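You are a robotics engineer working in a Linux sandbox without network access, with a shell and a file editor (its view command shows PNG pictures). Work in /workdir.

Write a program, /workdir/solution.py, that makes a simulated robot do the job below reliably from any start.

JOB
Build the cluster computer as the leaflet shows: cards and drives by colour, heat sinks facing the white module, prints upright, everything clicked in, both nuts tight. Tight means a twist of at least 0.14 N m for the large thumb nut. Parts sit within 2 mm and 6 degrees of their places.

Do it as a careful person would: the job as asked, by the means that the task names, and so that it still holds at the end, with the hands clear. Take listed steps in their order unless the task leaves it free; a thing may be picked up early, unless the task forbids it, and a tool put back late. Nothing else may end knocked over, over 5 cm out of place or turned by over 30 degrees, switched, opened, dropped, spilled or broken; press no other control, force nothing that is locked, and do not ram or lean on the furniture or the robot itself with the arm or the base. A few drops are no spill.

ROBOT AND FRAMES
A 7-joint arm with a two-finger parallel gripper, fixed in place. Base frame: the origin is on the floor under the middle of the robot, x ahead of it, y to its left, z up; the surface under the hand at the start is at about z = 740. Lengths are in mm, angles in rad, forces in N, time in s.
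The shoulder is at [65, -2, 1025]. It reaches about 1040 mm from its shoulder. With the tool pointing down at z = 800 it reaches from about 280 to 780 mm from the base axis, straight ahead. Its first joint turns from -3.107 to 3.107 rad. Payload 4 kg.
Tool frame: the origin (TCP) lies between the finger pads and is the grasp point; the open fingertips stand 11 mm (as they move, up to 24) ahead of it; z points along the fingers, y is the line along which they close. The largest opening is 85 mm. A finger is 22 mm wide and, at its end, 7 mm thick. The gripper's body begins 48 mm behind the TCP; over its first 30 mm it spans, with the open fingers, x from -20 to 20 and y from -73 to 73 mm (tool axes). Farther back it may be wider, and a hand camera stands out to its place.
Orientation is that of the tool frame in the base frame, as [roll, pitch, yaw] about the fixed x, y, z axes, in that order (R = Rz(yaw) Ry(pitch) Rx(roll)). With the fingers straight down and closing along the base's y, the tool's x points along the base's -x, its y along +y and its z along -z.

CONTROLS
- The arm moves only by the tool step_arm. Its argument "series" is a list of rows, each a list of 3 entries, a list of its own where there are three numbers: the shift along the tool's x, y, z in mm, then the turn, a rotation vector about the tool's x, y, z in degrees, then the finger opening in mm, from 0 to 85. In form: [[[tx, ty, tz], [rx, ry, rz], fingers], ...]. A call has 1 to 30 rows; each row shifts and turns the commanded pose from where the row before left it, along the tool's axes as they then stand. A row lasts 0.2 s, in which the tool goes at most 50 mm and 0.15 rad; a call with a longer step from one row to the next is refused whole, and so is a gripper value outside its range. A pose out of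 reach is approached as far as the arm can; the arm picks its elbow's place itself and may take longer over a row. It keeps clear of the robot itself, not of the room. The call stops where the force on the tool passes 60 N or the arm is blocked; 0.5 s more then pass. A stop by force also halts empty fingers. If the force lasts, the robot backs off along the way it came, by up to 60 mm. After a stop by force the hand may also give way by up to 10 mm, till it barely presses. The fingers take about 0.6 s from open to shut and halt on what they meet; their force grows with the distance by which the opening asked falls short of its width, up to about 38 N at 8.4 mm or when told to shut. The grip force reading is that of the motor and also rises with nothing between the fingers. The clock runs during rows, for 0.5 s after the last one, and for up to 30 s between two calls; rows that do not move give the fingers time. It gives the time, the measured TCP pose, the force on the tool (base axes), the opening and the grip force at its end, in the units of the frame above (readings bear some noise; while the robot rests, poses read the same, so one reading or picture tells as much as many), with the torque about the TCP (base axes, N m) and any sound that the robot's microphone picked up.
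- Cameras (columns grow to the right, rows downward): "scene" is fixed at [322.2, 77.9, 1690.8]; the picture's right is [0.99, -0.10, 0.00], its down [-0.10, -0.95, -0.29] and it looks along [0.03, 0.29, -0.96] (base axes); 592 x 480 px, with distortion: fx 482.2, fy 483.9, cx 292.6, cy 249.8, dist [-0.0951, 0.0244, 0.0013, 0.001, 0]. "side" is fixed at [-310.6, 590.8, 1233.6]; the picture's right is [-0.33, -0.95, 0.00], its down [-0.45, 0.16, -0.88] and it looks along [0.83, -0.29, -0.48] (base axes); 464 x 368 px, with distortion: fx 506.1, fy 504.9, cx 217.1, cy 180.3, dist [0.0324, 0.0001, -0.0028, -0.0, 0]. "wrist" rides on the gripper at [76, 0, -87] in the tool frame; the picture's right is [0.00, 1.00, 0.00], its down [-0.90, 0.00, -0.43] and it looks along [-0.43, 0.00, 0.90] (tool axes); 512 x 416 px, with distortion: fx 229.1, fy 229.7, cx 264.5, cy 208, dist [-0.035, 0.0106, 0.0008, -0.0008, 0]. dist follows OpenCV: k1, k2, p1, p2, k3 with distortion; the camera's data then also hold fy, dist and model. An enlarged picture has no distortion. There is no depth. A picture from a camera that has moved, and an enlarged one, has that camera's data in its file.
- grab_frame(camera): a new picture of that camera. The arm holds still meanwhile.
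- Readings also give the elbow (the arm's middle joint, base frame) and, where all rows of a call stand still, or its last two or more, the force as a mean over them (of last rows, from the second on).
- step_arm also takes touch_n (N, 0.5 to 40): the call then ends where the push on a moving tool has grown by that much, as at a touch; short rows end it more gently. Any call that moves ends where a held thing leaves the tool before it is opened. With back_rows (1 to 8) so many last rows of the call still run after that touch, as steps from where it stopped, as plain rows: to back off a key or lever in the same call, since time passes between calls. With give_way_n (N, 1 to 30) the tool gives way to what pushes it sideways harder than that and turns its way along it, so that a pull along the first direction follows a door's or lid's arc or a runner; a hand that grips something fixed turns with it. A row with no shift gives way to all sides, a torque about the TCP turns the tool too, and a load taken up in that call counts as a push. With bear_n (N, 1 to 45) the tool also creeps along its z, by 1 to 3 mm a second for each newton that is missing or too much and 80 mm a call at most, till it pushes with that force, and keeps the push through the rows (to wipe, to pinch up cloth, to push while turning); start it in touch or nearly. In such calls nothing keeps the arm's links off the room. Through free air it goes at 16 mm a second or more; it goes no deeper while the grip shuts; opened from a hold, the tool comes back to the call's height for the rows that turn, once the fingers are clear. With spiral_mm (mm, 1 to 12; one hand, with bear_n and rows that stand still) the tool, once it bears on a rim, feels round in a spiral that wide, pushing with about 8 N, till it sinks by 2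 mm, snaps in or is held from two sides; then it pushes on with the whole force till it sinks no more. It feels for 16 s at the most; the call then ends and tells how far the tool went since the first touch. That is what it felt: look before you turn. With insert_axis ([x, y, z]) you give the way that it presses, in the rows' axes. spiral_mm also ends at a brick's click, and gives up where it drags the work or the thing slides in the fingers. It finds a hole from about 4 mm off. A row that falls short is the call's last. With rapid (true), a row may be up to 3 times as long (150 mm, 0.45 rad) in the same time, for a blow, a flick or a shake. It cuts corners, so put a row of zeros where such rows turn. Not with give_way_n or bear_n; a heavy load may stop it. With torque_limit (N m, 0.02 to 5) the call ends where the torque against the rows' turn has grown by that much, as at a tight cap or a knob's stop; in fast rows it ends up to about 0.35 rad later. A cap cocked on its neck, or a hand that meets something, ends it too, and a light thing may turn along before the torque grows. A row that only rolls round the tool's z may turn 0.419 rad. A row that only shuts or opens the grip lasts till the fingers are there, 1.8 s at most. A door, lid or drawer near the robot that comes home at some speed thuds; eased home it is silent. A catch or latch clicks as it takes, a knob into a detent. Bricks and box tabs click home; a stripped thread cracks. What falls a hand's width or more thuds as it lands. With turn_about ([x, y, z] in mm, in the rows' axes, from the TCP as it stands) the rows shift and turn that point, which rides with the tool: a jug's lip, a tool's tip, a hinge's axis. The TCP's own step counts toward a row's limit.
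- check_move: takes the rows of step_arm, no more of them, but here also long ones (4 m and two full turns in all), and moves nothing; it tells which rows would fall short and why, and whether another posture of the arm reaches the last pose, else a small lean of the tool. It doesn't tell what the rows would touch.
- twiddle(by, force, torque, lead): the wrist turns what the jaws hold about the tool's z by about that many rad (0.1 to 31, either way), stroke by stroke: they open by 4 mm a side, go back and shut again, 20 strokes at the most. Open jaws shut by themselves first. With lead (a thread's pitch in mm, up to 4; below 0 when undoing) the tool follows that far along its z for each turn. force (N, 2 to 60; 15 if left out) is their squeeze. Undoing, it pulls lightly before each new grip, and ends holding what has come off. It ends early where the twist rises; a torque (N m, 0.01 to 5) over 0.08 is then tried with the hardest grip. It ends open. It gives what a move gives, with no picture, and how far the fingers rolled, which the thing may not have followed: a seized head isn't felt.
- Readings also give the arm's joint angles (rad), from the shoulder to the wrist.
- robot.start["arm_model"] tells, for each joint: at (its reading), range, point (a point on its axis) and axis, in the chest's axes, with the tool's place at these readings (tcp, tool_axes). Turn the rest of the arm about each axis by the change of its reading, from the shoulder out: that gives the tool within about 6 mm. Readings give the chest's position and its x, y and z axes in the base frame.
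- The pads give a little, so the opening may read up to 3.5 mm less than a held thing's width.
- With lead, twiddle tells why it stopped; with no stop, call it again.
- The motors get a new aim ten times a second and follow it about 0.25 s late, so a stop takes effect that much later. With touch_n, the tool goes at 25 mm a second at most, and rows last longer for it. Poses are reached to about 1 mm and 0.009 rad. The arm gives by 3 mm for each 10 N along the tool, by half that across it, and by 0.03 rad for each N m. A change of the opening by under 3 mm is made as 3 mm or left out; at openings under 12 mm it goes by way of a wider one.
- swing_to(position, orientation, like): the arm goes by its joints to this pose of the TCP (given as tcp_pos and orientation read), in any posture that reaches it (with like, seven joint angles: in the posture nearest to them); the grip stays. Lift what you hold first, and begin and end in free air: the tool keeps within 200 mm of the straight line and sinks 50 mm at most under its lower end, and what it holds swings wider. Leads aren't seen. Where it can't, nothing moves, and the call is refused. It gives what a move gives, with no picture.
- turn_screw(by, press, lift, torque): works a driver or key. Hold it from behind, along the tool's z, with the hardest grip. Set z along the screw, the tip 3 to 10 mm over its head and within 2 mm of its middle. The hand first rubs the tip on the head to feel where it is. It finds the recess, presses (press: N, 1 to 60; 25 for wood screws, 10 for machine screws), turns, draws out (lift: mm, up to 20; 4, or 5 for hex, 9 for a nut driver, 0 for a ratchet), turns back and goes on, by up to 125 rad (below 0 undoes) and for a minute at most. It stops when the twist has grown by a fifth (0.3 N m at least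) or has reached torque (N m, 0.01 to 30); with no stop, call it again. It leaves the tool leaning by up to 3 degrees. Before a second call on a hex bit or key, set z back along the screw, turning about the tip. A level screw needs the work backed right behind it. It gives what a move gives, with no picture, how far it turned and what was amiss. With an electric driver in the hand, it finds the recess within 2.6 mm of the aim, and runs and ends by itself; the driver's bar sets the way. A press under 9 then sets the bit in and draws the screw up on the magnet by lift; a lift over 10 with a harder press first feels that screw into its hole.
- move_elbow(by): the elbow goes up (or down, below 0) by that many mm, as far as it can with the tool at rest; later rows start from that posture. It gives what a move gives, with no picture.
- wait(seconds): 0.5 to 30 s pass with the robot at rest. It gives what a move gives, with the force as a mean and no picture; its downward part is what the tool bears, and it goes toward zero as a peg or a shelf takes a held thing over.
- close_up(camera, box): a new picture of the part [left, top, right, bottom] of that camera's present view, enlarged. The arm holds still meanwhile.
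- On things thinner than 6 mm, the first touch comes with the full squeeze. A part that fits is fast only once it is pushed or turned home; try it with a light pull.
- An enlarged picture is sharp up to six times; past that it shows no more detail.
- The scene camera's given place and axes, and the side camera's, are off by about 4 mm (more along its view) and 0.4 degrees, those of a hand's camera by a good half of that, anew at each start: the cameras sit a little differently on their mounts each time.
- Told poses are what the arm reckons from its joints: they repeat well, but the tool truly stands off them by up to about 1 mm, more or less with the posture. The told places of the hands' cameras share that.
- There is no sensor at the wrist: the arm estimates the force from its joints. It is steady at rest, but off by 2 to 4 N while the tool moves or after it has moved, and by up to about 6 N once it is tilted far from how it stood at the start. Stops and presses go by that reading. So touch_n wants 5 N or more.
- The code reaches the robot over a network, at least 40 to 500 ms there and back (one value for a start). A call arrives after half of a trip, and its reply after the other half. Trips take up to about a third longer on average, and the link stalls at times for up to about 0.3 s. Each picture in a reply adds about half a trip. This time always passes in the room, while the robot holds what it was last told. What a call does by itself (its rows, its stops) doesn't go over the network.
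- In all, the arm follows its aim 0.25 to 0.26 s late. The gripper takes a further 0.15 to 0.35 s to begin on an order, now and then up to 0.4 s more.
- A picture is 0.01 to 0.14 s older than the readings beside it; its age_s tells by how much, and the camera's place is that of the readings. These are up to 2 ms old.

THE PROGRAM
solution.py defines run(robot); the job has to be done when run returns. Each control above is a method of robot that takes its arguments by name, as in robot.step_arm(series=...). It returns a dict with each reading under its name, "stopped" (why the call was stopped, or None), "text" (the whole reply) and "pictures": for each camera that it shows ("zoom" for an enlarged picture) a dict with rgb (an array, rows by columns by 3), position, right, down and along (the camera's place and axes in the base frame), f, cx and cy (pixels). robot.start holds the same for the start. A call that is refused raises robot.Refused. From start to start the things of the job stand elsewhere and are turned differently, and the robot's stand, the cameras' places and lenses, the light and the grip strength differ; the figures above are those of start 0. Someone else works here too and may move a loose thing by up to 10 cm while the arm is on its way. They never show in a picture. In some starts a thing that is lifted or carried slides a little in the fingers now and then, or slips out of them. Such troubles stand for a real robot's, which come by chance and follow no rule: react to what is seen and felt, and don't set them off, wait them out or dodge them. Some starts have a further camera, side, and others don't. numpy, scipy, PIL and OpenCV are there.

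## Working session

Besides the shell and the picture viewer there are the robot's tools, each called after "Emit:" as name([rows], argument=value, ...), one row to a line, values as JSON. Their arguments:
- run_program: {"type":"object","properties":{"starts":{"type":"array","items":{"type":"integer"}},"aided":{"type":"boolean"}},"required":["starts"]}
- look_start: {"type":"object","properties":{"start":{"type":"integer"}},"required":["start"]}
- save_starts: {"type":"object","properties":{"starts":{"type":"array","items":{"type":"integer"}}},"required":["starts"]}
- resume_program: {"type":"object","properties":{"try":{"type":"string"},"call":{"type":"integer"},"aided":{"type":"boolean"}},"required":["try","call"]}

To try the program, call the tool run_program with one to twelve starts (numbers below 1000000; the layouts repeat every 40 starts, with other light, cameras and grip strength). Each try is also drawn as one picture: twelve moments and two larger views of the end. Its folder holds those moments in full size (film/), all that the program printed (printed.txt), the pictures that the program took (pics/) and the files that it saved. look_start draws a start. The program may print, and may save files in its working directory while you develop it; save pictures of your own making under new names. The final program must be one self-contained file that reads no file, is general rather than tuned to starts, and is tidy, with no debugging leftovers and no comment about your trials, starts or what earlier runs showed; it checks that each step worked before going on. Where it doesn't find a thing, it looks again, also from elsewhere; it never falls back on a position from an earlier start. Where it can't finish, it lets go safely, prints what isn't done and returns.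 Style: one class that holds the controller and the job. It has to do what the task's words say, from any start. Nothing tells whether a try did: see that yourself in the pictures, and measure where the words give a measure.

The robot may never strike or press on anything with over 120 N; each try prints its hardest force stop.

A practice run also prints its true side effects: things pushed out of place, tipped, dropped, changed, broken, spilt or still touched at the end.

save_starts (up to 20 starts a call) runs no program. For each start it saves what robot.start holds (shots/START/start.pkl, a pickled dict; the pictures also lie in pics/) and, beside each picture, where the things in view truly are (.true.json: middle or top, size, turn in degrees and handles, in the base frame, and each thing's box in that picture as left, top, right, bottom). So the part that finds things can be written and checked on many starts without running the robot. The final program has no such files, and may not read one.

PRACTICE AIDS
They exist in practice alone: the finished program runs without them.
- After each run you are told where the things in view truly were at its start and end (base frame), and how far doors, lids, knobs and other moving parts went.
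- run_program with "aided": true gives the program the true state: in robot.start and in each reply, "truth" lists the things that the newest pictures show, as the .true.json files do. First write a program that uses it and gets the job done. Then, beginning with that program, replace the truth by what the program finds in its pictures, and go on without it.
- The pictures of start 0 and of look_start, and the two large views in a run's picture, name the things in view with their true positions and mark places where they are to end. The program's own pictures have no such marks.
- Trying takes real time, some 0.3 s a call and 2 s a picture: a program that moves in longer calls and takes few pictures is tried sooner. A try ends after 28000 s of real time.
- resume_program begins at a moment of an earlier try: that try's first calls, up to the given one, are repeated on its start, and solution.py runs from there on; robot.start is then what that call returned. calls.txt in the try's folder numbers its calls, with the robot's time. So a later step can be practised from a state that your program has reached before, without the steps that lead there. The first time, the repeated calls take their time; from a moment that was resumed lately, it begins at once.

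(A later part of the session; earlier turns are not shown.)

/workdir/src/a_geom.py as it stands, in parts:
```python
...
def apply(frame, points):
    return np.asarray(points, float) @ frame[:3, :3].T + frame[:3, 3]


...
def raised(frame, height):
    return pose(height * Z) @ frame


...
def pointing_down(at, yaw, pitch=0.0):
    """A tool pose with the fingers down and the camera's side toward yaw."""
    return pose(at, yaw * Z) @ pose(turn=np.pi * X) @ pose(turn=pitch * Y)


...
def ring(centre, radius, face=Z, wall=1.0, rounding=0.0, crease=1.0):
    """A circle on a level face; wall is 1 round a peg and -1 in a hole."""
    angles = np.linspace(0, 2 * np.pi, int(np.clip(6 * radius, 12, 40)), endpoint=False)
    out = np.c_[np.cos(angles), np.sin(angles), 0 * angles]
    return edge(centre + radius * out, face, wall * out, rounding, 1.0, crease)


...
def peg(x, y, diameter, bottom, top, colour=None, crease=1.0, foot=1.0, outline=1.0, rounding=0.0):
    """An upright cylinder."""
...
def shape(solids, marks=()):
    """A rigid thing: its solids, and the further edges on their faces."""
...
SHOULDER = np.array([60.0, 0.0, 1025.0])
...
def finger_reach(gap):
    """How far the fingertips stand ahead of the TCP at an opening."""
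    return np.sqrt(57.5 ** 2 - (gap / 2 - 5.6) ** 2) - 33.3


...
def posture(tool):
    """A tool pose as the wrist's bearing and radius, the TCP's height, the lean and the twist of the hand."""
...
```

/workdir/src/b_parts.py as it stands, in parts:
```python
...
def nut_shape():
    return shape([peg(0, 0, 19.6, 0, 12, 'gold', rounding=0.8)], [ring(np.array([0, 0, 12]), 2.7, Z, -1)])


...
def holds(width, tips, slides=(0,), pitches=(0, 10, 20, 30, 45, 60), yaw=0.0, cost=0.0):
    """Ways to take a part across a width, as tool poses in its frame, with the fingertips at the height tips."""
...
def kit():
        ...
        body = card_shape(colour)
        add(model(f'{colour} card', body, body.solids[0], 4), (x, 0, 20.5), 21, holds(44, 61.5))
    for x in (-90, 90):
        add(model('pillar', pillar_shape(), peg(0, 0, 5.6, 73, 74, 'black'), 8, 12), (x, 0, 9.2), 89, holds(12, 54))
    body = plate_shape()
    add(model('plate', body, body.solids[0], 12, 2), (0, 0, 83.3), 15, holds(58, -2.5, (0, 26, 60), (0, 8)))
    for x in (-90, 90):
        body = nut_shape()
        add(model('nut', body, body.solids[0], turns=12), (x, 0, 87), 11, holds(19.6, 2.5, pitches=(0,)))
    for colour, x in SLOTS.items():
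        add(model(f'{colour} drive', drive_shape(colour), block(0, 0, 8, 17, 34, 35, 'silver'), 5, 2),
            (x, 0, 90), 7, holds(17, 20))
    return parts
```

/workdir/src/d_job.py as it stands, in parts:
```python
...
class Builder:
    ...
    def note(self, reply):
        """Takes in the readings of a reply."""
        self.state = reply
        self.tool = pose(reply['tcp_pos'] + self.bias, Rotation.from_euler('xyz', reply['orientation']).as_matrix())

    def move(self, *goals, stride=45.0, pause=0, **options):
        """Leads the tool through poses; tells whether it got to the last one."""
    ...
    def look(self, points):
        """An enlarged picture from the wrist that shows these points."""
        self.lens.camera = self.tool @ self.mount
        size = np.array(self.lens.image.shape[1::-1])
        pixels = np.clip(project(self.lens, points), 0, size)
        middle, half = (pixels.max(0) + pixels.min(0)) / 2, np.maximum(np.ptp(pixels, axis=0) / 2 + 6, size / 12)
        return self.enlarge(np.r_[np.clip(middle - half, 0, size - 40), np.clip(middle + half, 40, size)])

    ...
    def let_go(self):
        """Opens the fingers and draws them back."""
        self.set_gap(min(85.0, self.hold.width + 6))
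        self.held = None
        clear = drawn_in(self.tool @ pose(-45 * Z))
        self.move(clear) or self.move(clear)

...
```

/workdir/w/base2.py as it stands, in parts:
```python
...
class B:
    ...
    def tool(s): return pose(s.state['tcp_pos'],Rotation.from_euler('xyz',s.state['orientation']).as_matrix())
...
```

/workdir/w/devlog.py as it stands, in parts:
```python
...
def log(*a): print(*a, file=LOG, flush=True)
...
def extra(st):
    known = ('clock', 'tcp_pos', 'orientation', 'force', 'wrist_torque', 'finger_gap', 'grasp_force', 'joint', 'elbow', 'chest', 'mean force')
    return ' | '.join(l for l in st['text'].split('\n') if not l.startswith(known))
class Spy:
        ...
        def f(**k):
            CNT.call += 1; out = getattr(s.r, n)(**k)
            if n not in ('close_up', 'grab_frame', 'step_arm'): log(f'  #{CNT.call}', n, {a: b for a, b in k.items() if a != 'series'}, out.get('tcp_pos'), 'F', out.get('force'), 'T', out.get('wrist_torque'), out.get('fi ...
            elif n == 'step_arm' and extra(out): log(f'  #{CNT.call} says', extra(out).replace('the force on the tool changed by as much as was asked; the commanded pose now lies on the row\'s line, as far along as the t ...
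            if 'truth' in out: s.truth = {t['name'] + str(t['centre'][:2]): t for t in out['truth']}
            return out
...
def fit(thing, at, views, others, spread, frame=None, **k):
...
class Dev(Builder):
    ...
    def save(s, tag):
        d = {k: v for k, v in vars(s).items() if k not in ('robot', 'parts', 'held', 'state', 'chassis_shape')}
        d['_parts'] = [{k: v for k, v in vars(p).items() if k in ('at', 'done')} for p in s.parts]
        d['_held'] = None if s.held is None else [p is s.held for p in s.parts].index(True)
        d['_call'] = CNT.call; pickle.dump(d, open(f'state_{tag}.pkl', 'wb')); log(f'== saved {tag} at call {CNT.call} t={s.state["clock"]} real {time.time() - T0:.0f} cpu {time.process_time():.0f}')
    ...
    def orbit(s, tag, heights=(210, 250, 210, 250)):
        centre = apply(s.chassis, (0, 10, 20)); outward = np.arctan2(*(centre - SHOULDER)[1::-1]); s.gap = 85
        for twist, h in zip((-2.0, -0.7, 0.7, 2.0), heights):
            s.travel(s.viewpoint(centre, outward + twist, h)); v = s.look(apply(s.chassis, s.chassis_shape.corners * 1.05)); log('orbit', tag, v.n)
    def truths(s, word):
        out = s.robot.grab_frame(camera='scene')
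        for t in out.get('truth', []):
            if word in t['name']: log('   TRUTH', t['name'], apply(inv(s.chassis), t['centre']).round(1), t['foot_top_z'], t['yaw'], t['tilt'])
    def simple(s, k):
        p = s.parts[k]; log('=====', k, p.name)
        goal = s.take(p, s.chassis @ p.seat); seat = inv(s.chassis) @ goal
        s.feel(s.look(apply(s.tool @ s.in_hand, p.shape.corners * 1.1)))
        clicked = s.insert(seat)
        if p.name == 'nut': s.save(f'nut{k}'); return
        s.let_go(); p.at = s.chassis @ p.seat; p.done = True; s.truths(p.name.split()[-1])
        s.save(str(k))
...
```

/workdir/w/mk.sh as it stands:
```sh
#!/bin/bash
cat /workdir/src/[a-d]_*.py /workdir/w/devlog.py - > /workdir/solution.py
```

```bash
cd /workdir; tail -12 runs/017_start0/calls.txt | cut -c1-200
w/mk.sh <<'E'
def run(robot):
    b = Dev(robot, '015_start0/state_nut13'); CNT.call = 359
    def tw(**k):
        nut = b.chassis @ p.seat
        v = b.look(apply(nut, p.shape.corners * 2)); f = fit(p.shape, raised(nut, 2), [v], (), (1, 1, 3, 1e-3, 1e-3, 1e-4)); log('NUT', apply(inv(b.chassis), f.at[:3, 3]))
        b.gap = 30
        out = f.at[:3, 3] - SHOULDER
        b.move(pointing_down(f.at[:3, 3] + (2.5 + finger_reach(20)) * Z, np.arctan2(out[1], out[0]) + 1.5), pause=1)
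        r = b.robot.twiddle(**k); b.note(r); log(r['text']); b.gap = r['finger_gap']
        for t in r.get('truth', []): log(t)
        return r
    try:
        p = b.parts[13]
        for _ in range(2): tw(by=31, lead=1.0, torque=0.2)
        b.truths('chassis')
        b.let_go(); p.at = b.chassis @ p.seat; p.done = True; b.save('13')
        b.simple(14); p = b.parts[14]
        for _ in range(4): tw(by=31, lead=1.0, torque=0.25, force=25)
        b.truths('chassis')
        b.let_go(); p.at = b.chassis @ p.seat; p.done = True; b.save('14')
        for k in range(15, 19): b.simple(k)
        b.orbit('end', (260, 290, 260, 290))
    except Exception: log(traceback.format_exc())
E
```

```text
351 511.2 s close_up
352 512.8 s step_arm
353 512.9 s close_up
354 535.4 s twiddle
355 535.4 s close_up
356 596.0 s twiddle
357 596.0 s close_up
358 666.8 s twiddle
359 666.9 s close_up
360 668.2 s step_arm
361 669.0 s step_arm
362 672.4 s step_arm
```

Emit:
resume_program(try="runs/017_start0", call=359, aided=true)

```text
start 0: the program ran to its end; ended at 932 s after 140 calls; force stops 1, the hardest at 68 N; side effects: none; picture: runs/018_start0/film.png
truly, at the start (base frame, mm): cluster chassis middle [410.0, 380.0, 789.0], turned -37.0 degrees; cream card guide middle [370.0, 590.0, 760.0], turned -34.0 degrees; cream card guide middle [417.0, 625.0, 760.0], turned -53.0 degrees; cooling fan middle [581.0, 449.0, 765.0], turned 153.0 degrees; silver pillar middle [480.0, 526.0, 785.0], turned -31.0 degrees; silver pillar middle [517.0, 504.0, 785.0], turned -31.0 degrees; black top plate middle [361.0, 217.0, 754.0], turned -39.0 degrees; green backplane middle [208.0, 372.0, 758.0], turned 160.0 degrees; orange power module middle [532.0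, 217.0, 754.0], turned 60.0 degrees; white network module middle [518.0, 138.0, 754.0], turned 94.0 degrees; red compute card middle [268.0, 486.0, 782.0], turned -42.0 degrees; red flash drive middle [569.0, 284.0, 763.0], turned -42.0 degrees; yellow compute card middle [223.0, 527.0, 782.0], turned -42.0 degrees; yellow flash drive middle [617.0, 242.0, 763.0], turned -42.0 degrees; green compute card middle [290.0, 466.0, 782.0], turned -42.0 degrees; green flash drive middle [545.0, 306.0, 763.0], turned -42.0 degrees
truly, at the end (base frame, mm): cluster chassis middle [424.0, 389.0, 789.0], turned -27.0 degrees; cream card guide middle [437.0, 414.0, 771.0], turned 153.0 degrees; cream card guide middle [402.0, 346.0, 772.0], turned -27.0 degrees; cooling fan middle [445.0, 430.0, 774.0], turned 153.0 degrees; silver pillar middle [339.0, 422.0, 786.0], turned -24.0 degrees; black top plate middle [420.0, 381.0, 825.0], turned -27.0 degrees; green backplane middle [419.0, 380.0, 761.0], turned -27.0 degrees; orange power module middle [360.0, 411.0, 772.0], turned -27.0 degrees; white network module middle [479.0, 350.0, 771.0], turned -27.0 degrees; red compute card middle [386.0, 397.0, 798.0], turned -27.0 degrees; red flash drive middle [360.0, 402.0, 831.0], turned 166.0 degrees; yellow compute card middle [409.0, 385.0, 798.0], turned -28.0 degrees; yellow flash drive middle [382.0, 389.0, 840.0], turned -34.0 degrees; green compute card middle [433.0, 373.0, 798.0], turned -27.0 degrees; green flash drive middle [406.0, 372.0, 841.0], turned -28.0 degrees; blue compute card middle [456.0, 361.0, 798.0], turned -27.0 degrees
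```

```bash
cd /workdir; grep -vE "^(clock|tcp_pos|orientation|force|mean force|wrist_torque|finger_gap|grasp_force|elbow|chest)" runs/018_start0/log.txt | cut -c1-250 | head -90
```

```text
    fit[tw] pic1 step [-0.73 -0.07 -1.56  0.   -0.    0.  ] sup 0.76 n 69 at [332.6 427.3 827.5 -37.4   0. ]
NUT [-90.73  -0.07  87.44]
  #361 says out of reach, approached as far as the arm can: row 4 (row 4: joint 7 at its end (1 is at the shoulder); short by 0.0 mm and 0.087 rad)
  #361 move [332.6 427.3 854.  143.4   0. ] miss [ -0.72  -0.37  -1.23   0.09   1.97 -42.12] {'pause': 1} F [-0.8, 0.2, 0.0] gap 28.9 t=669.2 STOP
  #362 twiddle {'by': 31, 'lead': 1.0, 'torque': 0.2} [333.2, 425.8, 855.6] F [-0.1, 0.7, -1.9] T [-0.27, 0.11, 0.06] 30.8 t=694.9 the twist at the wrist rose to the torque asked for fingers rolled: 1.082 | strokes: 2 | stopped: the twist at the wris
joint angles: [1.396, 0.745, 0.707, 1.578, -0.572, 1.049, -0.742]
fingers rolled: 1.082
strokes: 2
stopped: the twist at the wrist rose to the torque asked for
{'name': 'cluster chassis', 'centre': [410.0, 379.0, 789.0], 'size': [204.0, 120.0, 98.0], 'yaw': -37.0, 'tilt': 0, 'foot_top_z': [740.0, 838.0]}
{'name': 'cream card guide', 'centre': [426.0, 401.0, 771.0], 'size': [108.0, 12.0, 41.0], 'yaw': 142.0, 'tilt': 3, 'foot_top_z': [749.0, 792.0]}
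{'name': 'cream card guide', 'centre': [380.0, 340.0, 772.0], 'size': [108.0, 12.0, 41.0], 'yaw': -38.0, 'tilt': 6, 'foot_top_z': [750.0, 793.0]}
{'name': 'cooling fan', 'centre': [438.0, 415.0, 774.0], 'size': [50.0, 20.0, 50.0], 'yaw': 142.0, 'tilt': 0, 'foot_top_z': [749.0, 799.0]}
{'name': 'silver pillar', 'centre': [332.0, 426.0, 786.0], 'size': [12.0, 12.0, 74.0], 'yaw': -34.0, 'tilt': 0, 'foot_top_z': [749.0, 823.0]}
{'name': 'black top plate', 'centre': [404.0, 371.0, 825.0], 'size': [202.0, 58.0, 4.0], 'yaw': -38.0, 'tilt': 0, 'foot_top_z': [823.0, 827.0]}
{'name': 'green backplane', 'centre': [403.0, 371.0, 761.0], 'size': [160.0, 56.0, 13.0], 'yaw': -37.0, 'tilt': 0, 'foot_top_z': [755.0, 768.0]}
{'name': 'orange power module', 'centre': [350.0, 411.0, 772.0], 'size': [22.0, 34.0, 28.0], 'yaw': -38.0, 'tilt': 2, 'foot_top_z': [757.0, 787.0]}
{'name': 'white network module', 'centre': [457.0, 330.0, 771.0], 'size': [22.0, 34.0, 28.0], 'yaw': -38.0, 'tilt': 1, 'foot_top_z': [757.0, 786.0]}
{'name': 'red compute card', 'centre': [374.0, 393.0, 798.0], 'size': [16.0, 64.0, 76.0], 'yaw': -37.0, 'tilt': 1, 'foot_top_z': [760.0, 836.0]}
{'name': 'red flash drive', 'centre': [569.0, 284.0, 763.0], 'size': [8.0, 17.0, 35.0], 'yaw': -42.0, 'tilt': 0, 'foot_top_z': [745.0, 780.0]}
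{'name': 'yellow compute card', 'centre': [394.0, 377.0, 798.0], 'size': [16.0, 64.0, 76.0], 'yaw': -38.0, 'tilt': 0, 'foot_top_z': [760.0, 836.0]}
{'name': 'yellow flash drive', 'centre': [617.0, 242.0, 763.0], 'size': [8.0, 17.0, 35.0], 'yaw': -42.0, 'tilt': 0, 'foot_top_z': [745.0, 780.0]}
{'name': 'green compute card', 'centre': [415.0, 361.0, 799.0], 'size': [16.0, 64.0, 76.0], 'yaw': -38.0, 'tilt': 1, 'foot_top_z': [761.0, 837.0]}
{'name': 'green flash drive', 'centre': [545.0, 306.0, 763.0], 'size': [8.0, 17.0, 35.0], 'yaw': -42.0, 'tilt': 0, 'foot_top_z': [745.0, 780.0]}
{'name': 'blue compute card', 'centre': [436.0, 345.0, 799.0], 'size': [16.0, 64.0, 76.0], 'yaw': -38.0, 'tilt': 1, 'foot_top_z': [761.0, 837.0]}
    fit[tw] pic2 step [ 0.16 -0.63  0.53  0.    0.    0.  ] sup 0.74 n 67 at [333.  426.4 829.6 -37.4   0. ]
NUT [-89.84  -0.63  89.53]
  #364 move [333.  426.4 856.1 143.3   0. ] miss [-0.48  0.18  0.81 -0.03 -0.06  0.02] {'pause': 1} F [-0.4, -1.0, 0.4] gap 30.4 t=699.8 
  #365 twiddle {'by': 31, 'lead': 1.0, 'torque': 0.2} [332.6, 424.8, 855.7] F [-1.5, 0.4, 0.1] T [-0.12, -0.12, 0.04] 30.8 t=712.0 the twist at the wrist rose to the torque asked for fingers rolled: 0.367 | strokes: 2 | stopped: the twist at the wris
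joint angles: [1.042, 0.661, 0.072, 1.567, -0.054, 0.925, 1.168]
fingers rolled: 0.367
strokes: 2
stopped: the twist at the wrist rose to the torque asked for
{'name': 'cluster chassis', 'centre': [409.0, 379.0, 789.0], 'size': [204.0, 120.0, 98.0], 'yaw': -37.0, 'tilt': 0, 'foot_top_z': [740.0, 838.0]}
{'name': 'cream card guide', 'centre': [426.0, 401.0, 771.0], 'size': [108.0, 12.0, 41.0], 'yaw': 142.0, 'tilt': 3, 'foot_top_z': [749.0, 792.0]}
{'name': 'cream card guide', 'centre': [380.0, 341.0, 772.0], 'size': [108.0, 12.0, 41.0], 'yaw': -37.0, 'tilt': 6, 'foot_top_z': [750.0, 793.0]}
{'name': 'cooling fan', 'centre': [438.0, 415.0, 774.0], 'size': [50.0, 20.0, 50.0], 'yaw': 142.0, 'tilt': 0, 'foot_top_z': [749.0, 799.0]}
{'name': 'silver pillar', 'centre': [331.0, 426.0, 786.0], 'size': [12.0, 12.0, 74.0], 'yaw': -34.0, 'tilt': 0, 'foot_top_z': [749.0, 823.0]}
{'name': 'black top plate', 'centre': [404.0, 371.0, 825.0], 'size': [202.0, 58.0, 4.0], 'yaw': -38.0, 'tilt': 0, 'foot_top_z': [823.0, 827.0]}
{'name': 'green backplane', 'centre': [403.0, 371.0, 761.0], 'size': [160.0, 56.0, 13.0], 'yaw': -37.0, 'tilt': 0, 'foot_top_z': [755.0, 768.0]}
{'name': 'orange power module', 'centre': [350.0, 412.0, 772.0], 'size': [22.0, 34.0, 28.0], 'yaw': -38.0, 'tilt': 2, 'foot_top_z': [757.0, 787.0]}
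{'name': 'white network module', 'centre': [457.0, 330.0, 771.0], 'size': [22.0, 34.0, 28.0], 'yaw': -38.0, 'tilt': 1, 'foot_top_z': [757.0, 786.0]}
{'name': 'red compute card', 'centre': [374.0, 393.0, 798.0], 'size': [16.0, 64.0, 76.0], 'yaw': -37.0, 'tilt': 1, 'foot_top_z': [760.0, 836.0]}
{'name': 'red flash drive', 'centre': [569.0, 284.0, 763.0], 'size': [8.0, 17.0, 35.0], 'yaw': -42.0, 'tilt': 0, 'foot_top_z': [745.0, 780.0]}
{'name': 'yellow compute card', 'centre': [394.0, 377.0, 798.0], 'size': [16.0, 64.0, 76.0], 'yaw': -38.0, 'tilt': 0, 'foot_top_z': [760.0, 836.0]}
{'name': 'yellow flash drive', 'centre': [617.0, 242.0, 763.0], 'size': [8.0, 17.0, 35.0], 'yaw': -42.0, 'tilt': 0, 'foot_top_z': [745.0, 780.0]}
{'name': 'green compute card', 'centre': [415.0, 361.0, 799.0], 'size': [16.0, 64.0, 76.0], 'yaw': -38.0, 'tilt': 1, 'foot_top_z': [761.0, 837.0]}
{'name': 'green flash drive', 'centre': [545.0, 306.0, 763.0], 'size': [8.0, 17.0, 35.0], 'yaw': -42.0, 'tilt': 0, 'foot_top_z': [745.0, 780.0]}
{'name': 'blue compute card', 'centre': [435.0, 345.0, 799.0], 'size': [16.0, 64.0, 76.0], 'yaw': -38.0, 'tilt': 1, 'foot_top_z': [761.0, 837.0]}
   TRUTH cluster chassis [-0.7  8.  48.9] [740.0, 838.0] -37.0 0
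  #367 move [332.8 425.5 855.8 121.5   0.6] miss [ 0.  0.  0.  0. -0. -0.] {'pause': 1} F [-1.3, 0.3, 0.2] gap 25.6 t=713.1 
  #368 move [333.  425.9 900.8 121.5   0.6] miss [-0.54  0.12 -0.4  -0.11  0.   -0.  ]  F [-0.4, 1.4, 0.0] gap 25.6 t=713.9 
== saved 13 at call 368 t=713.9 real 285 cpu 1
===== 14 nut
    plan (19.6, array([ 0.  ,  0.  , 26.55]), 0.0, array([  0.54, 648.2 , 766.55,  -0.  ,  -0.  ,   1.03]), array([  0.65, 523.49, 853.6 ,  -0.  ,  -0.  ,   1.31])) 0.6s
  #369 move [614.5 335.7 821.5  90.    0. ] miss [ 1.11  0.47  0.95  0.21 -0.   -0.41]  F [-1.9, 0.1, 0.5] gap 85.2 t=717.9 
    fit[measure] pic3 step [-0.89  0.78  0.    0.    0.01  0.  ] sup 0.82 n 69 at [613.7 334.8 740.   90.    0. ]
  #371 move [613.7 334.8 801.5  90.    0. ] miss [ 0.69 -0.45 -0.45 -0.21 -0.11  0.1 ] {'pause': 2} F [-0.6, -0.4, 0.3] gap 29.6 t=719.7 
  #372 move [613.7 334.8 766.5  89.9   0.2] miss [-0.41 -0.45  0.15  0.    0.    0.  ] {'touch_n': 8} F [-0.6, -1.4, 1.0] gap 29.6 t=721.7 
    fit[measure] pic4 step [-0.01 -0.11  0.14  0.    0.02  0.  ] sup 0.82 n 134 at [613.8 334.8 740.1  90.    0. ]
  #374 move [613.5 334.2 766.3  89.9   0.2] miss [ 0.17 -0.26  0.05 -0.07 -0.02  0.04] {'pause': 1} F [-0.8, -1.3, 0.9] gap 19.2 t=723.0 
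  #375 move [613.3 334.4 781.2  89.9   0.2] miss [ 0.6  0.6 -0.5  0.   0.   0. ] {'stride': 10} F [-0.9, -1.9, 0.3] gap 18.9 t=724.0 
    fit[feel] pic5 step [-0.52  0.26  0.59 -0.01 -2.82  0.  ] sup 0.77 n 53 at [614.2 334.2 754.9  89.9   2.8]
  #377 move [476.2 316.9 879.8 112.6   2.7] miss [ 0.56 -0.21  0.43 -0.03 -0.21  0.1 ]  F [-0.7, -1.4, 0.1] gap 18.9 t=726.5 
    fit[feel] pic6 step [-0.08  0.07  0.13  0.   -0.62  0.  ] sup 0.77 n 54 at [475.7 317.6 852.6 112.5   0.8]
    fit[sight] pic6 step [-0.3   1.    0.02  0.   -0.    0.01] sup 0.71 n 26 at [403.9 371.6 740.1 -37.4   0. ]
    sight miss [ 0.57 -0.6  25.49  0.01  0.81 -0.08] in hand [-0.74 -0.32 -0.28  0.01  3.35 -0.  ]
  #379 move [475.3 316.1 867.9 112.6   3.3] miss [-0.29  0.23 -0.15 -0.11  0.32  0.17] {'stride': 15} F [0.6, -1.0, -0.3] gap 18.9 t=727.4 
    fit[feel] pic7 step [ 0.05  0.01  0.21  0.   -0.43  0.  ] sup 0.79 n 55 at [475.7 317.1 841.3 112.4   0.1]
    fit[sight] pic7 step [ 0.01  0.17  0.    0.   -0.    0.01] sup 0.55 n 8 at [404.1 371.8 740.1 -37.4   0. ]
    sight miss [-0.07 -0.02 14.22 -0.06  0.1  -0.18] in hand [-0.91 -0.34 -0.48  0.    3.77 -0.  ]
  #381 says stopped in row 4: touch
  #381 move [475.6 316.2 845.3 112.4   3.7] miss [ -0.33  -0.22 -12.99   0.03  -0.07  -0.01] {'touch_n': 8, 'stride': 5} F [0.1, -1.1, 0.3] gap 18.9 t=729.0 STOP
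    fit[feel] pic8 step [ 0.19 -0.02  0.23 -0.   -1.08 -0.  ] sup 0.77 n 54 at [475.7 316.1 831.4 112.4   1.3]
    fit[sight] pic8 step [ 0.06  0.07 -0.    0.    0.    0.01] sup 0.49 n 6 at [404.1 371.9 740.1 -37.4   0. ]
    sight miss [-1.07  0.35  4.34  0.04  1.28 -0.16] in hand [-1.4  -0.32 -0.67  0.    4.85 -0.  ]
== saved nut14 at call 382 t=729.0 real 309 cpu 3
    fit[tw] pic9 step [ 0.36 -0.55  2.63 -0.   -0.    0.  ] sup 0.72 n 49 at [475.6 316.5 831.7 -37.4   0. ]
NUT [90.36 -0.55 91.63]
  #384 move [475.6 316.5 858.2 123.2   0. ] miss [ 1.01  0.76  0.48 -0.21  0.11 -0.12] {'pause': 1} F [0.6, -1.1, -1.4] gap 29.6 t=730.5 
  #385 twiddle {'by': 31, 'lead': 1.0, 'torque': 0.25, 'force': 25} [475.5, 316.6, 855.0] F [-1.1, -0.6, -0.6] T [0.08, -0.08, -0.1] 29.6 t=795.3  fingers rolled: 17.628 | strokes: 6
joint angles: [1.112, 0.805, 0.827, 1.534, -0.653, 1.093, -3.039]
fingers rolled: 17.628
strokes: 6
{'name': 'cluster chassis', 'centre': [410.0, 379.0, 789.0], 'size': [204.0, 120.0, 98.0], 'yaw': -37.0, 'tilt': 0, 'foot_top_z': [740.0, 838.0]}
{'name': 'cream card guide', 'centre': [426.0, 401.0, 771.0], 'size': [108.0, 12.0, 41.0], 'yaw': 143.0, 'tilt': 3, 'foot_top_z': [749.0, 793.0]}
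{'name': 'cream card guide', 'centre': [380.0, 341.0, 772.0], 'size': [108.0, 12.0, 41.0], 'yaw': -37.0, 'tilt': 6, 'foot_top_z': [750.0, 794.0]}
{'name': 'cooling fan', 'centre': [438.0, 416.0, 774.0], 'size': [50.0, 20.0, 50.0], 'yaw': 142.0, 'tilt': 0, 'foot_top_z': [749.0, 799.0]}
{'name': 'silver pillar', 'centre': [332.0, 426.0, 786.0], 'size': [12.0, 12.0, 74.0], 'yaw': -34.0, 'tilt': 0, 'foot_top_z': [749.0, 823.0]}
{'name': 'black top plate', 'centre': [404.0, 371.0, 825.0], 'size': [202.0, 58.0, 4.0], 'yaw': -37.0, 'tilt': 0, 'foot_top_z': [823.0, 827.0]}
```

View /workdir/runs/018_start0/film.png

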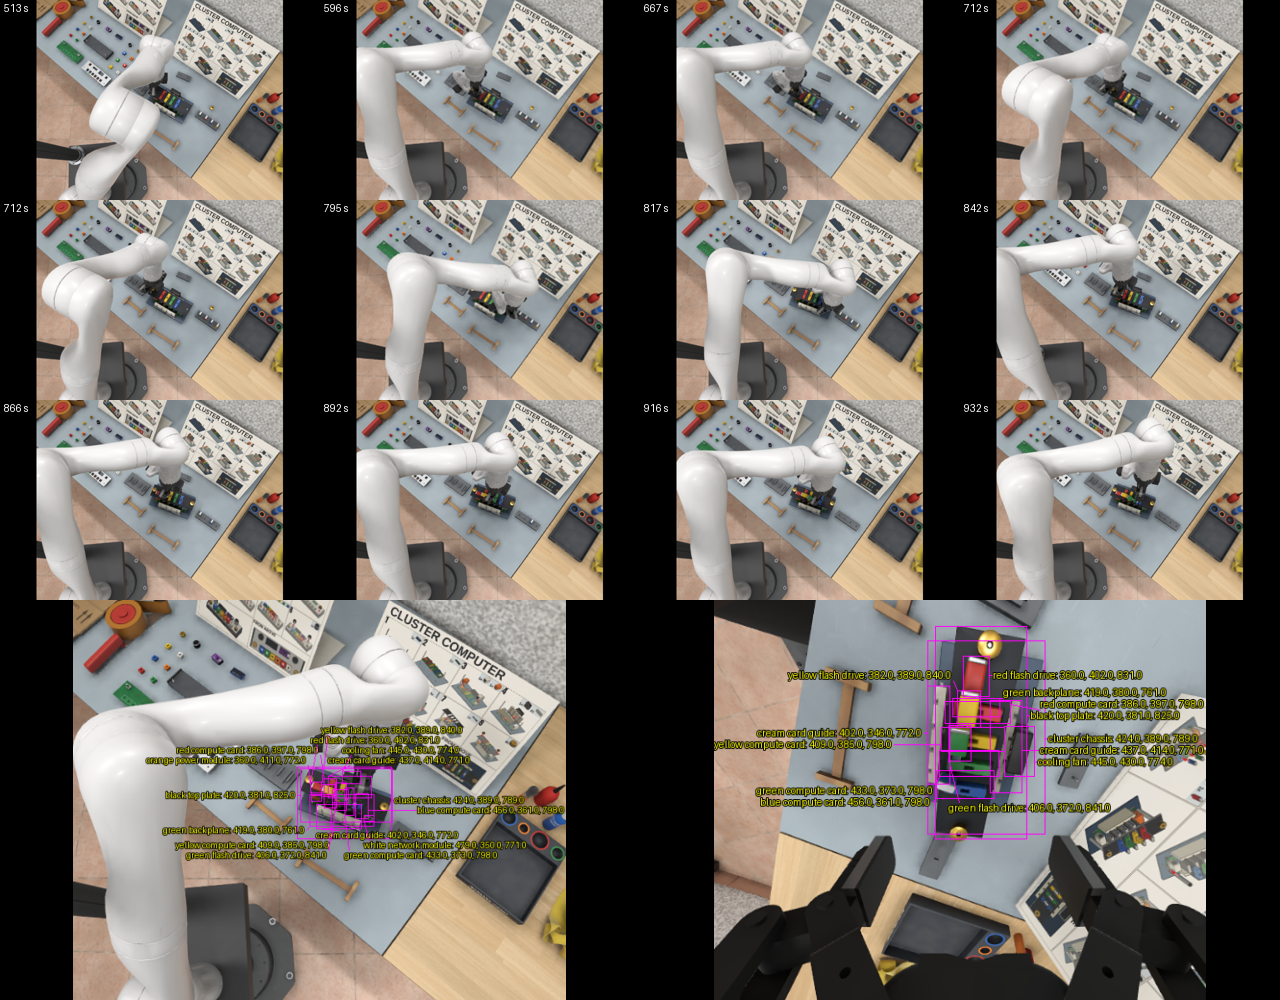

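```bash
cd /workdir; grep -vE "^(clock|tcp_pos|orientation|force|mean force|wrist_torque|finger_gap|grasp_force|elbow|chest|fingers rolled|strokes|stopped)" runs/018_start0/log.txt | grep -v "^{'name': '[^c]" | grep -v "^{'name': 'c[ro]" | sed -n '/#385/,/===== 16/p' | cut -c1-330
```

```text
  #385 twiddle {'by': 31, 'lead': 1.0, 'torque': 0.25, 'force': 25} [475.5, 316.6, 855.0] F [-1.1, -0.6, -0.6] T [0.08, -0.08, -0.1] 29.6 t=795.3  fingers rolled: 17.628 | strokes: 6
joint angles: [1.112, 0.805, 0.827, 1.534, -0.653, 1.093, -3.039]
{'name': 'cluster chassis', 'centre': [410.0, 379.0, 789.0], 'size': [204.0, 120.0, 98.0], 'yaw': -37.0, 'tilt': 0, 'foot_top_z': [740.0, 838.0]}
    fit[tw] pic10 step [-0.41  0.32  1.19  0.   -0.    0.  ] sup 0.74 n 66 at [475.5 317.7 830.2 -37.4   0. ]
NUT [89.59  0.32 90.19]
  #387 says out of reach, approached as far as the arm can: row 4 (row 4: joint 7 at its end (1 is at the shoulder); short by 0.0 mm and 0.105 rad)
  #387 move [475.5 317.7 856.8 123.3   0. ] miss [  0.27  -0.23   0.94  -0.02   0.01 -45.05] {'pause': 1} F [-1.4, -0.2, 0.6] gap 29.6 t=797.2 STOP
  #388 twiddle {'by': 31, 'lead': 1.0, 'torque': 0.25, 'force': 25} [442.8, 325.8, 852.0] F [1.7, 0.7, 1.4] T [-0.14, 0.19, 0.12] 0.0 t=807.0 the force on the tool passed its limit at 68 N (the readings are from after the stop); the commanded pose is now the measured one stops so far: 1, the hardest at 68 N | stopped: the force 
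joint angles: [1.349, 1.14, 1.438, 1.504, -1.065, 1.548, -0.002]
stops so far: 1, the hardest at 68 N
{'name': 'cluster chassis', 'centre': [409.0, 379.0, 789.0], 'size': [204.0, 120.0, 98.0], 'yaw': -37.0, 'tilt': 0, 'foot_top_z': [740.0, 838.0]}
    fit[tw] pic11 step [-0.54 -0.38  1.86 -0.    0.    0.  ] sup 0.75 n 68 at [475.  317.2 830.9 -37.4   0. ]
NUT [89.46 -0.38 90.86]
  #390 says stops so far: 1, the hardest at 68 N
  #390 move [475.  317.2 857.4 123.3   0. ] miss [ 0.47 -1.85  2.45  0.21  0.11 -0.13] {'pause': 1} F [-2.3, -3.9, 0.7] gap 30.0 t=811.3 
  #391 twiddle {'by': 31, 'lead': 1.0, 'torque': 0.25, 'force': 25} [473.4, 316.6, 855.3] F [0.2, -0.9, 1.2] T [0.0, 0.07, 0.03] 0.0 t=813.7 the jaws are shut, and hold nothing stops so far: 1, the hardest at 68 N | fingers rolled: 0.0 | strokes: 0 | stopped: the jaws are shut, and hold nothing
joint angles: [1.218, 0.899, 1.063, 1.536, -0.822, 1.208, 2.147]
stops so far: 1, the hardest at 68 N
{'name': 'cluster chassis', 'centre': [424.0, 389.0, 789.0], 'size': [204.0, 120.0, 98.0], 'yaw': -27.0, 'tilt': 0, 'foot_top_z': [740.0, 838.0]}
    fit[tw] pic12 step [0. 0. 0. 0. 0. 0.] sup 0.00 n 0 at [475.6 317.2 829.1 -37.4   0. ]
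NUT [90.  0. 89.]
  #393 says stops so far: 1, the hardest at 68 N
  #393 move [475.6 317.2 855.6 123.3   0. ] miss [ 0.19 -1.38  0.99  0.21  0.11 -0.12] {'pause': 1} F [-3.0, -3.5, -0.3] gap 30.0 t=814.7 
  #394 twiddle {'by': 31, 'lead': 1.0, 'torque': 0.25, 'force': 25} [474.4, 317.0, 854.5] F [-0.5, -1.5, 0.6] T [0.29, 0.18, 0.04] 0.0 t=817.1 the jaws are shut, and hold nothing stops so far: 1, the hardest at 68 N | fingers rolled: 0.0 | strokes: 0 | stopped: the jaws are shut, and hold nothing
joint angles: [1.223, 0.899, 1.063, 1.541, -0.822, 1.194, 2.145]
stops so far: 1, the hardest at 68 N
{'name': 'cluster chassis', 'centre': [424.0, 389.0, 789.0], 'size': [204.0, 120.0, 98.0], 'yaw': -27.0, 'tilt': 0, 'foot_top_z': [740.0, 838.0]}
   TRUTH cluster chassis [ 5.4 25.6 48.9] [740.0, 838.0] -27.0 0
  #396 says stops so far: 1, the hardest at 68 N
  #396 move [474.6 317.7 855.4 123.4   0.3] miss [-0.28 -1.39 -0.    0.11  0.    0.  ] {'pause': 1} F [-3.0, -2.5, 0.1] gap 25.6 t=818.3 
  #397 says stops so far: 1, the hardest at 68 N
  #397 move [473.4 316.8 900.4 123.4   0.2] miss [-0.48  1.07 -0.2  -0.23 -0.    0.  ]  F [-0.1, 0.8, -1.2] gap 26.0 t=819.3 
== saved 14 at call 397 t=819.3 real 473 cpu 3
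===== 15 red drive
    plan (17, array([ 0.  ,  0.  , 44.13]), 0.0, array([  0.51, 582.87, 789.13,   0.  ,  -0.  ,   1.9 ]), array([  0.9 , 504.55, 874.18,   0.  ,  -0.  ,   1.59])) 0.1s
  #398 says stops so far: 1, the hardest at 68 N
  #398 move [569.  284.  844.1 138.    0. ] miss [-0.13  0.12  0.23  0.09  0.29  0.09]  F [-1.2, -0.5, 0.3] gap 84.8 t=821.5 
    fit[measure] pic13 step [ 0.41 -0.81 -0.02  0.   -0.01  0.31] sup 0.79 n 62 at [569.2 284.9 745.  138.3   0. ]
  #400 says stops so far: 1, the hardest at 68 N
  #400 move [569.2 284.9 824.1 138.3   0. ] miss [ 0.22 -0.16  0.4  -0.21 -0.18 -0.12] {'pause': 2} F [-0.5, 0.4, -0.5] gap 27.6 t=823.3 
  #401 says stops so far: 1, the hardest at 68 N
  #401 move [569.2 284.9 789.1 138.4   0.3] miss [-0.42 -0.12 -0.1   0.   -0.    0.  ] {'touch_n': 8} F [-0.5, -0.1, -1.3] gap 27.6 t=825.2 
    fit[measure] pic14 step [-0.07 -0.1   0.11  0.01 -0.02 -0.08] sup 0.80 n 121 at [569.4 284.9 745.1 138.2   0. ]
  #403 says stops so far: 1, the hardest at 68 N
  #403 move [569.3 284.4 789.1 138.4   0.2] miss [ 0.13  0.32 -0.08 -0.02 -0.03 -0.05] {'pause': 1} F [-0.5, 0.0, -1.1] gap 16.8 t=826.5 
  #404 says stops so far: 1, the hardest at 68 N
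  #404 move [569.4 284.7 809.2 138.4   0.3] miss [-0.29  0.12  0.    0.   -0.    0.  ] {'stride': 10} F [-0.3, -0.4, 1.1] gap 16.8 t=827.5 
    fit[feel] pic15 step [-0.18  0.12 -0.39 -0.03  0.61  0.01] sup 0.72 n 31 at [569.7 285.1 765.4 138.4   0.7]
  #406 says stops so far: 1, the hardest at 68 N
  #406 move [373.  395.6 895.8 142.6   0.8] miss [ 0.61  0.51 -0.54  0.29  0.12 -0.19]  F [-0.5, -0.6, 0.5] gap 16.8 t=830.2 
    fit[feel] pic16 step [-0.11  0.1  -0.16 -0.01  0.89 -0.  ] sup 0.71 n 31 at [372.7 396.5 852.6 142.7   1. ]
    fit[sight] pic16 step [-0.16 -1.    0.02 -0.    0.    0.01] sup 0.23 n 56 at [404.9 372.6 740.1 -37.4   0. ]
    sight miss [ 1.05  0.54 22.54  0.28 -1.01  0.15] in hand [ 0.55 -0.21  0.58  0.04 -1.7  -0.01]
  #408 says stops so far: 1, the hardest at 68 N
  #408 move [373.4 396.5 883.6 142.6   1.7] miss [-0.36  0.07 -0.59 -0.35  0.21  0.28] {'stride': 15} F [1.4, -0.2, -0.1] gap 16.8 t=831.2 
    fit[feel] pic17 step [-0.14  0.12 -0.08  0.    0.28 -0.  ] sup 0.76 n 41 at [374.2 396.7 840.4 142.2   0.5]
    fit[sight] pic17 step [-0.34 -1.41  0.01  0.   -0.    0.  ] sup 0.26 n 47 at [405.6 373.2 740.1 -37.4   0. ]
    sight miss [ 0.26  0.42 10.33 -0.28 -0.37 -0.35] in hand [ 0.76 -0.33  0.67  0.04 -1.98 -0.01]
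  #410 says stops so far: 1, the hardest at 68 N | stopped in row 4: touch
  #410 move [373.5 396.5 864.9 142.2   1.6] miss [-0.65  0.57 -7.79  0.04 -0.06  0.03] {'touch_n': 8, 'stride': 5} F [-1.2, -0.6, 0.9] gap 16.8 t=832.9 STOP
    fit[feel] pic18 step [ 0.03  0.23  0.04  0.03 -0.05 -0.  ] sup 0.78 n 45 at [375.  396.9 829.4 142.2   0.3]
    fit[sight] pic18 step [ 0.02 -0.6  -0.01  0.    0.    0.  ] sup 0.23 n 36 at [405.4 373.2 740.  -37.4   0. ]
    sight miss [-0.42 -0.32 -0.68 -0.2  -0.21 -0.37] in hand [ 0.71 -0.57  0.63  0.01 -1.93 -0.  ]
  #412 says stops so far: 1, the hardest at 68 N | stopped in row 4: touch
  #412 move [374.1 396.7 854.9 142.2   1.7] miss [ -0.4    0.03 -17.64  -0.01   0.07   0.01] {'stride': 2, 'touch_n': 10} F [-0.6, -0.1, 0.5] gap 16.8 t=834.5 STOP
  #413 says stops so far: 1, the hardest at 68 N | stopped in row 5: touch
  #413 move [374.  396.7 852.7 142.2   1.7] miss [ -0.43   0.09 -19.8   -0.     0.    -0.  ] {'stride': 2, 'touch_n': 13} F [-0.1, 0.5, -0.5] gap 16.8 t=836.1 STOP
  #414 says stops so far: 1, the hardest at 68 N | stopped in row 5: touch
  #414 move [373.9 396.8 850.9 142.2   1.7] miss [ -0.55   0.02 -21.59  -0.     0.    -0.  ] {'stride': 2, 'touch_n': 16} F [0.2, 1.5, 0.3] gap 16.8 t=837.8 STOP
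  #415 says stops so far: 1, the hardest at 68 N | stopped in row 7: touch
  #415 move [373.8 396.8 849.1 142.2   1.7] miss [ -0.9    0.13 -23.38  -0.     0.    -0.  ] {'stride': 2, 'touch_n': 19} F [0.5, -0.3, 1.9] gap 16.8 t=839.7 STOP
    fit[feel] pic19 step [ 0.03  0.09  0.01  0.02 -0.16 -0.  ] sup 0.77 n 44 at [374.9 397.  829.2 142.2   0.2]
    fit[sight] pic19 step [-0.14 -0.74 -0.02  0.   -0.   -0.01] sup 0.30 n 50 at [405.8 373.4 740.  -37.4   0. ]
    sight miss [-0.18  0.1  -0.81 -0.19 -0.07 -0.36] in hand [ 0.64 -0.67  0.62 -0.   -1.77 -0.  ]
  #417 says stops so far: 1, the hardest at 68 N
  #417 move [374.  396.7 872.7 142.2   1.7] miss [-0.26 -0.5   0.23 -0.01  0.04  0.01] {'pause': 1} F [0.4, 0.6, 0.6] gap 22.8 t=841.0 
  #418 says stops so far: 1, the hardest at 68 N
  #418 move [372.7 396.8 917.5 142.2   1.7] miss [ 0.22 -0.5   0.37 -0.11 -0.    0.  ]  F [-0.9, -0.9, -0.5] gap 22.8 t=842.0 
   TRUTH red flash drive [-53.7  -4.8  90.9] [827.0, 835.0] 166.0 90
   TRUTH yellow flash drive [248.3  23.5  22.9] [745.0, 780.0] -42.0 0
   TRUTH green flash drive [152.2  30.6  22.9] [745.0, 780.0] -42.0 0
== saved 15 at call 419 t=842.0 real 513 cpu 4
===== 16 yellow drive
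```

```bash
cd /workdir; 
python3 - <<'E'
import re
s=open('src/b_parts.py').read()
s=s.replace("peg(0, 0, 19.6, 0, 12, 'gold', rounding=0.8)], [ring(np.array([0, 0, 12]), 2.7, Z, -1)]","peg(0, 0, 20, 0, 10.2, 'gold', rounding=0.8)], [ring(np.array([0, 0, 10.2]), 2.87, Z, -1)]")
s=s.replace("(x, 0, 87), 11, holds(19.6, 2.5, pitches=(0,))","(x, 0, 87.3), 11, holds(20, 2.0, pitches=(0,))")
open('src/b_parts.py','w').write(s)
s=open('w/devlog.py').read()
s=s.replace("'chest', 'mean force')","'chest', 'mean force', 'stops so far')")
open('w/devlog.py','w').write(s)
E
w/mk.sh <<'E'
def run(robot):
    b = Dev(robot, '018_start0/state_13')
    try:
        b.simple(14); p = b.parts[14]
        nut = b.tool @ b.in_hand; out = nut[:3, 3] - SHOULDER; bearing = np.arctan2(out[1], out[0])
        spot = b.tool[:3, 3].copy(); spot[:2] = nut[:2, 3]
        for k in range(14):
            b.gap = 28; b.move(pause=1)
            b.move(pointing_down(spot, bearing + 2.0), pause=1)
            if k % 3 == 0:
                v = b.look(apply(b.chassis @ p.seat, p.shape.corners * 2)); f = fit(p.shape, raised(b.chassis @ p.seat, 2), [v], (), (1, 1, 3, 1e-3, 1e-3, 1e-4)); log('NUT', apply(inv(b.chassis), f.at[:3, 3]))
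            r = b.robot.twiddle(by=4.0, lead=1.0, torque=0.22); b.note(r); log(r['joint angles'], posture(b.tool)); spot[2] = b.tool[2, 3]
            if r['stopped']: break
        b.truths('chassis')
        b.let_go(); p.at = b.chassis @ p.seat; p.done = True; b.save('14')
        for k in range(15, 17): b.simple(k)
        b.orbit('end', (260, 290, 260, 290))
    except Exception: log(traceback.format_exc())
E
```

```text
(no output)
```

Emit:
resume_program(try="runs/018_start0", call=368, aided=true)

```text
start 0: the program ran to its end; ended at 975 s after 103 calls; force stops 0; side effects: none; picture: runs/019_start0/film.png
truly, at the start (base frame, mm): cluster chassis middle [410.0, 380.0, 789.0], turned -37.0 degrees; cream card guide middle [370.0, 590.0, 760.0], turned -34.0 degrees; cream card guide middle [417.0, 625.0, 760.0], turned -53.0 degrees; cooling fan middle [581.0, 449.0, 765.0], turned 153.0 degrees; silver pillar middle [480.0, 526.0, 785.0], turned -31.0 degrees; silver pillar middle [517.0, 504.0, 785.0], turned -31.0 degrees; black top plate middle [361.0, 217.0, 754.0], turned -39.0 degrees; green backplane middle [208.0, 372.0, 758.0], turned 160.0 degrees; orange power module middle [532.0, 217.0, 754.0], turned 60.0 degrees; white network module middle [518.0, 138.0, 754.0], turned 94.0 degrees; red compute card middle [268.0, 486.0, 782.0], turned -42.0 degrees; red flash drive middle [569.0, 284.0, 763.0], turned -42.0 degrees; yellow compute card middle [223.0, 527.0, 782.0], turned -42.0 degrees; yellow flash drive middle [617.0, 242.0, 763.0], turned -42.0 degrees; green compute card middle [290.0, 466.0, 782.0], turned -42.0 degrees; green flash drive middle [545.0, 306.0, 763.0], turned -42.0 degrees
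truly, at the end (base frame, mm): cluster chassis middle [410.0, 379.0, 789.0], turned -37.0 degrees; cream card guide middle [427.0, 401.0, 771.0], turned 142.0 degrees; cream card guide middle [380.0, 340.0, 772.0], turned -37.0 degrees; cooling fan middle [438.0, 415.0, 774.0], turned 142.0 degrees; silver pillar middle [332.0, 426.0, 786.0], turned -34.0 degrees; black top plate middle [404.0, 371.0, 825.0], turned -37.0 degrees; green backplane middle [404.0, 371.0, 761.0], turned -37.0 degrees; orange power module middle [350.0, 411.0, 772.0], turned -38.0 degrees; white network module middle [457.0, 330.0, 771.0], turned -38.0 degrees; red compute card middle [374.0, 393.0, 798.0], turned -38.0 degrees; red flash drive middle [372.0, 394.0, 846.0], turned -38.0 degrees; yellow compute card middle [395.0, 377.0, 798.0], turned -38.0 degrees; yellow flash drive middle [394.0, 378.0, 846.0], turned -37.0 degrees; green compute card middle [415.0, 361.0, 799.0], turned -38.0 degrees; green flash drive middle [544.0, 305.0, 763.0], turned -42.0 degrees; blue compute card middle [436.0, 345.0, 799.0], turned -38.0 degrees
```

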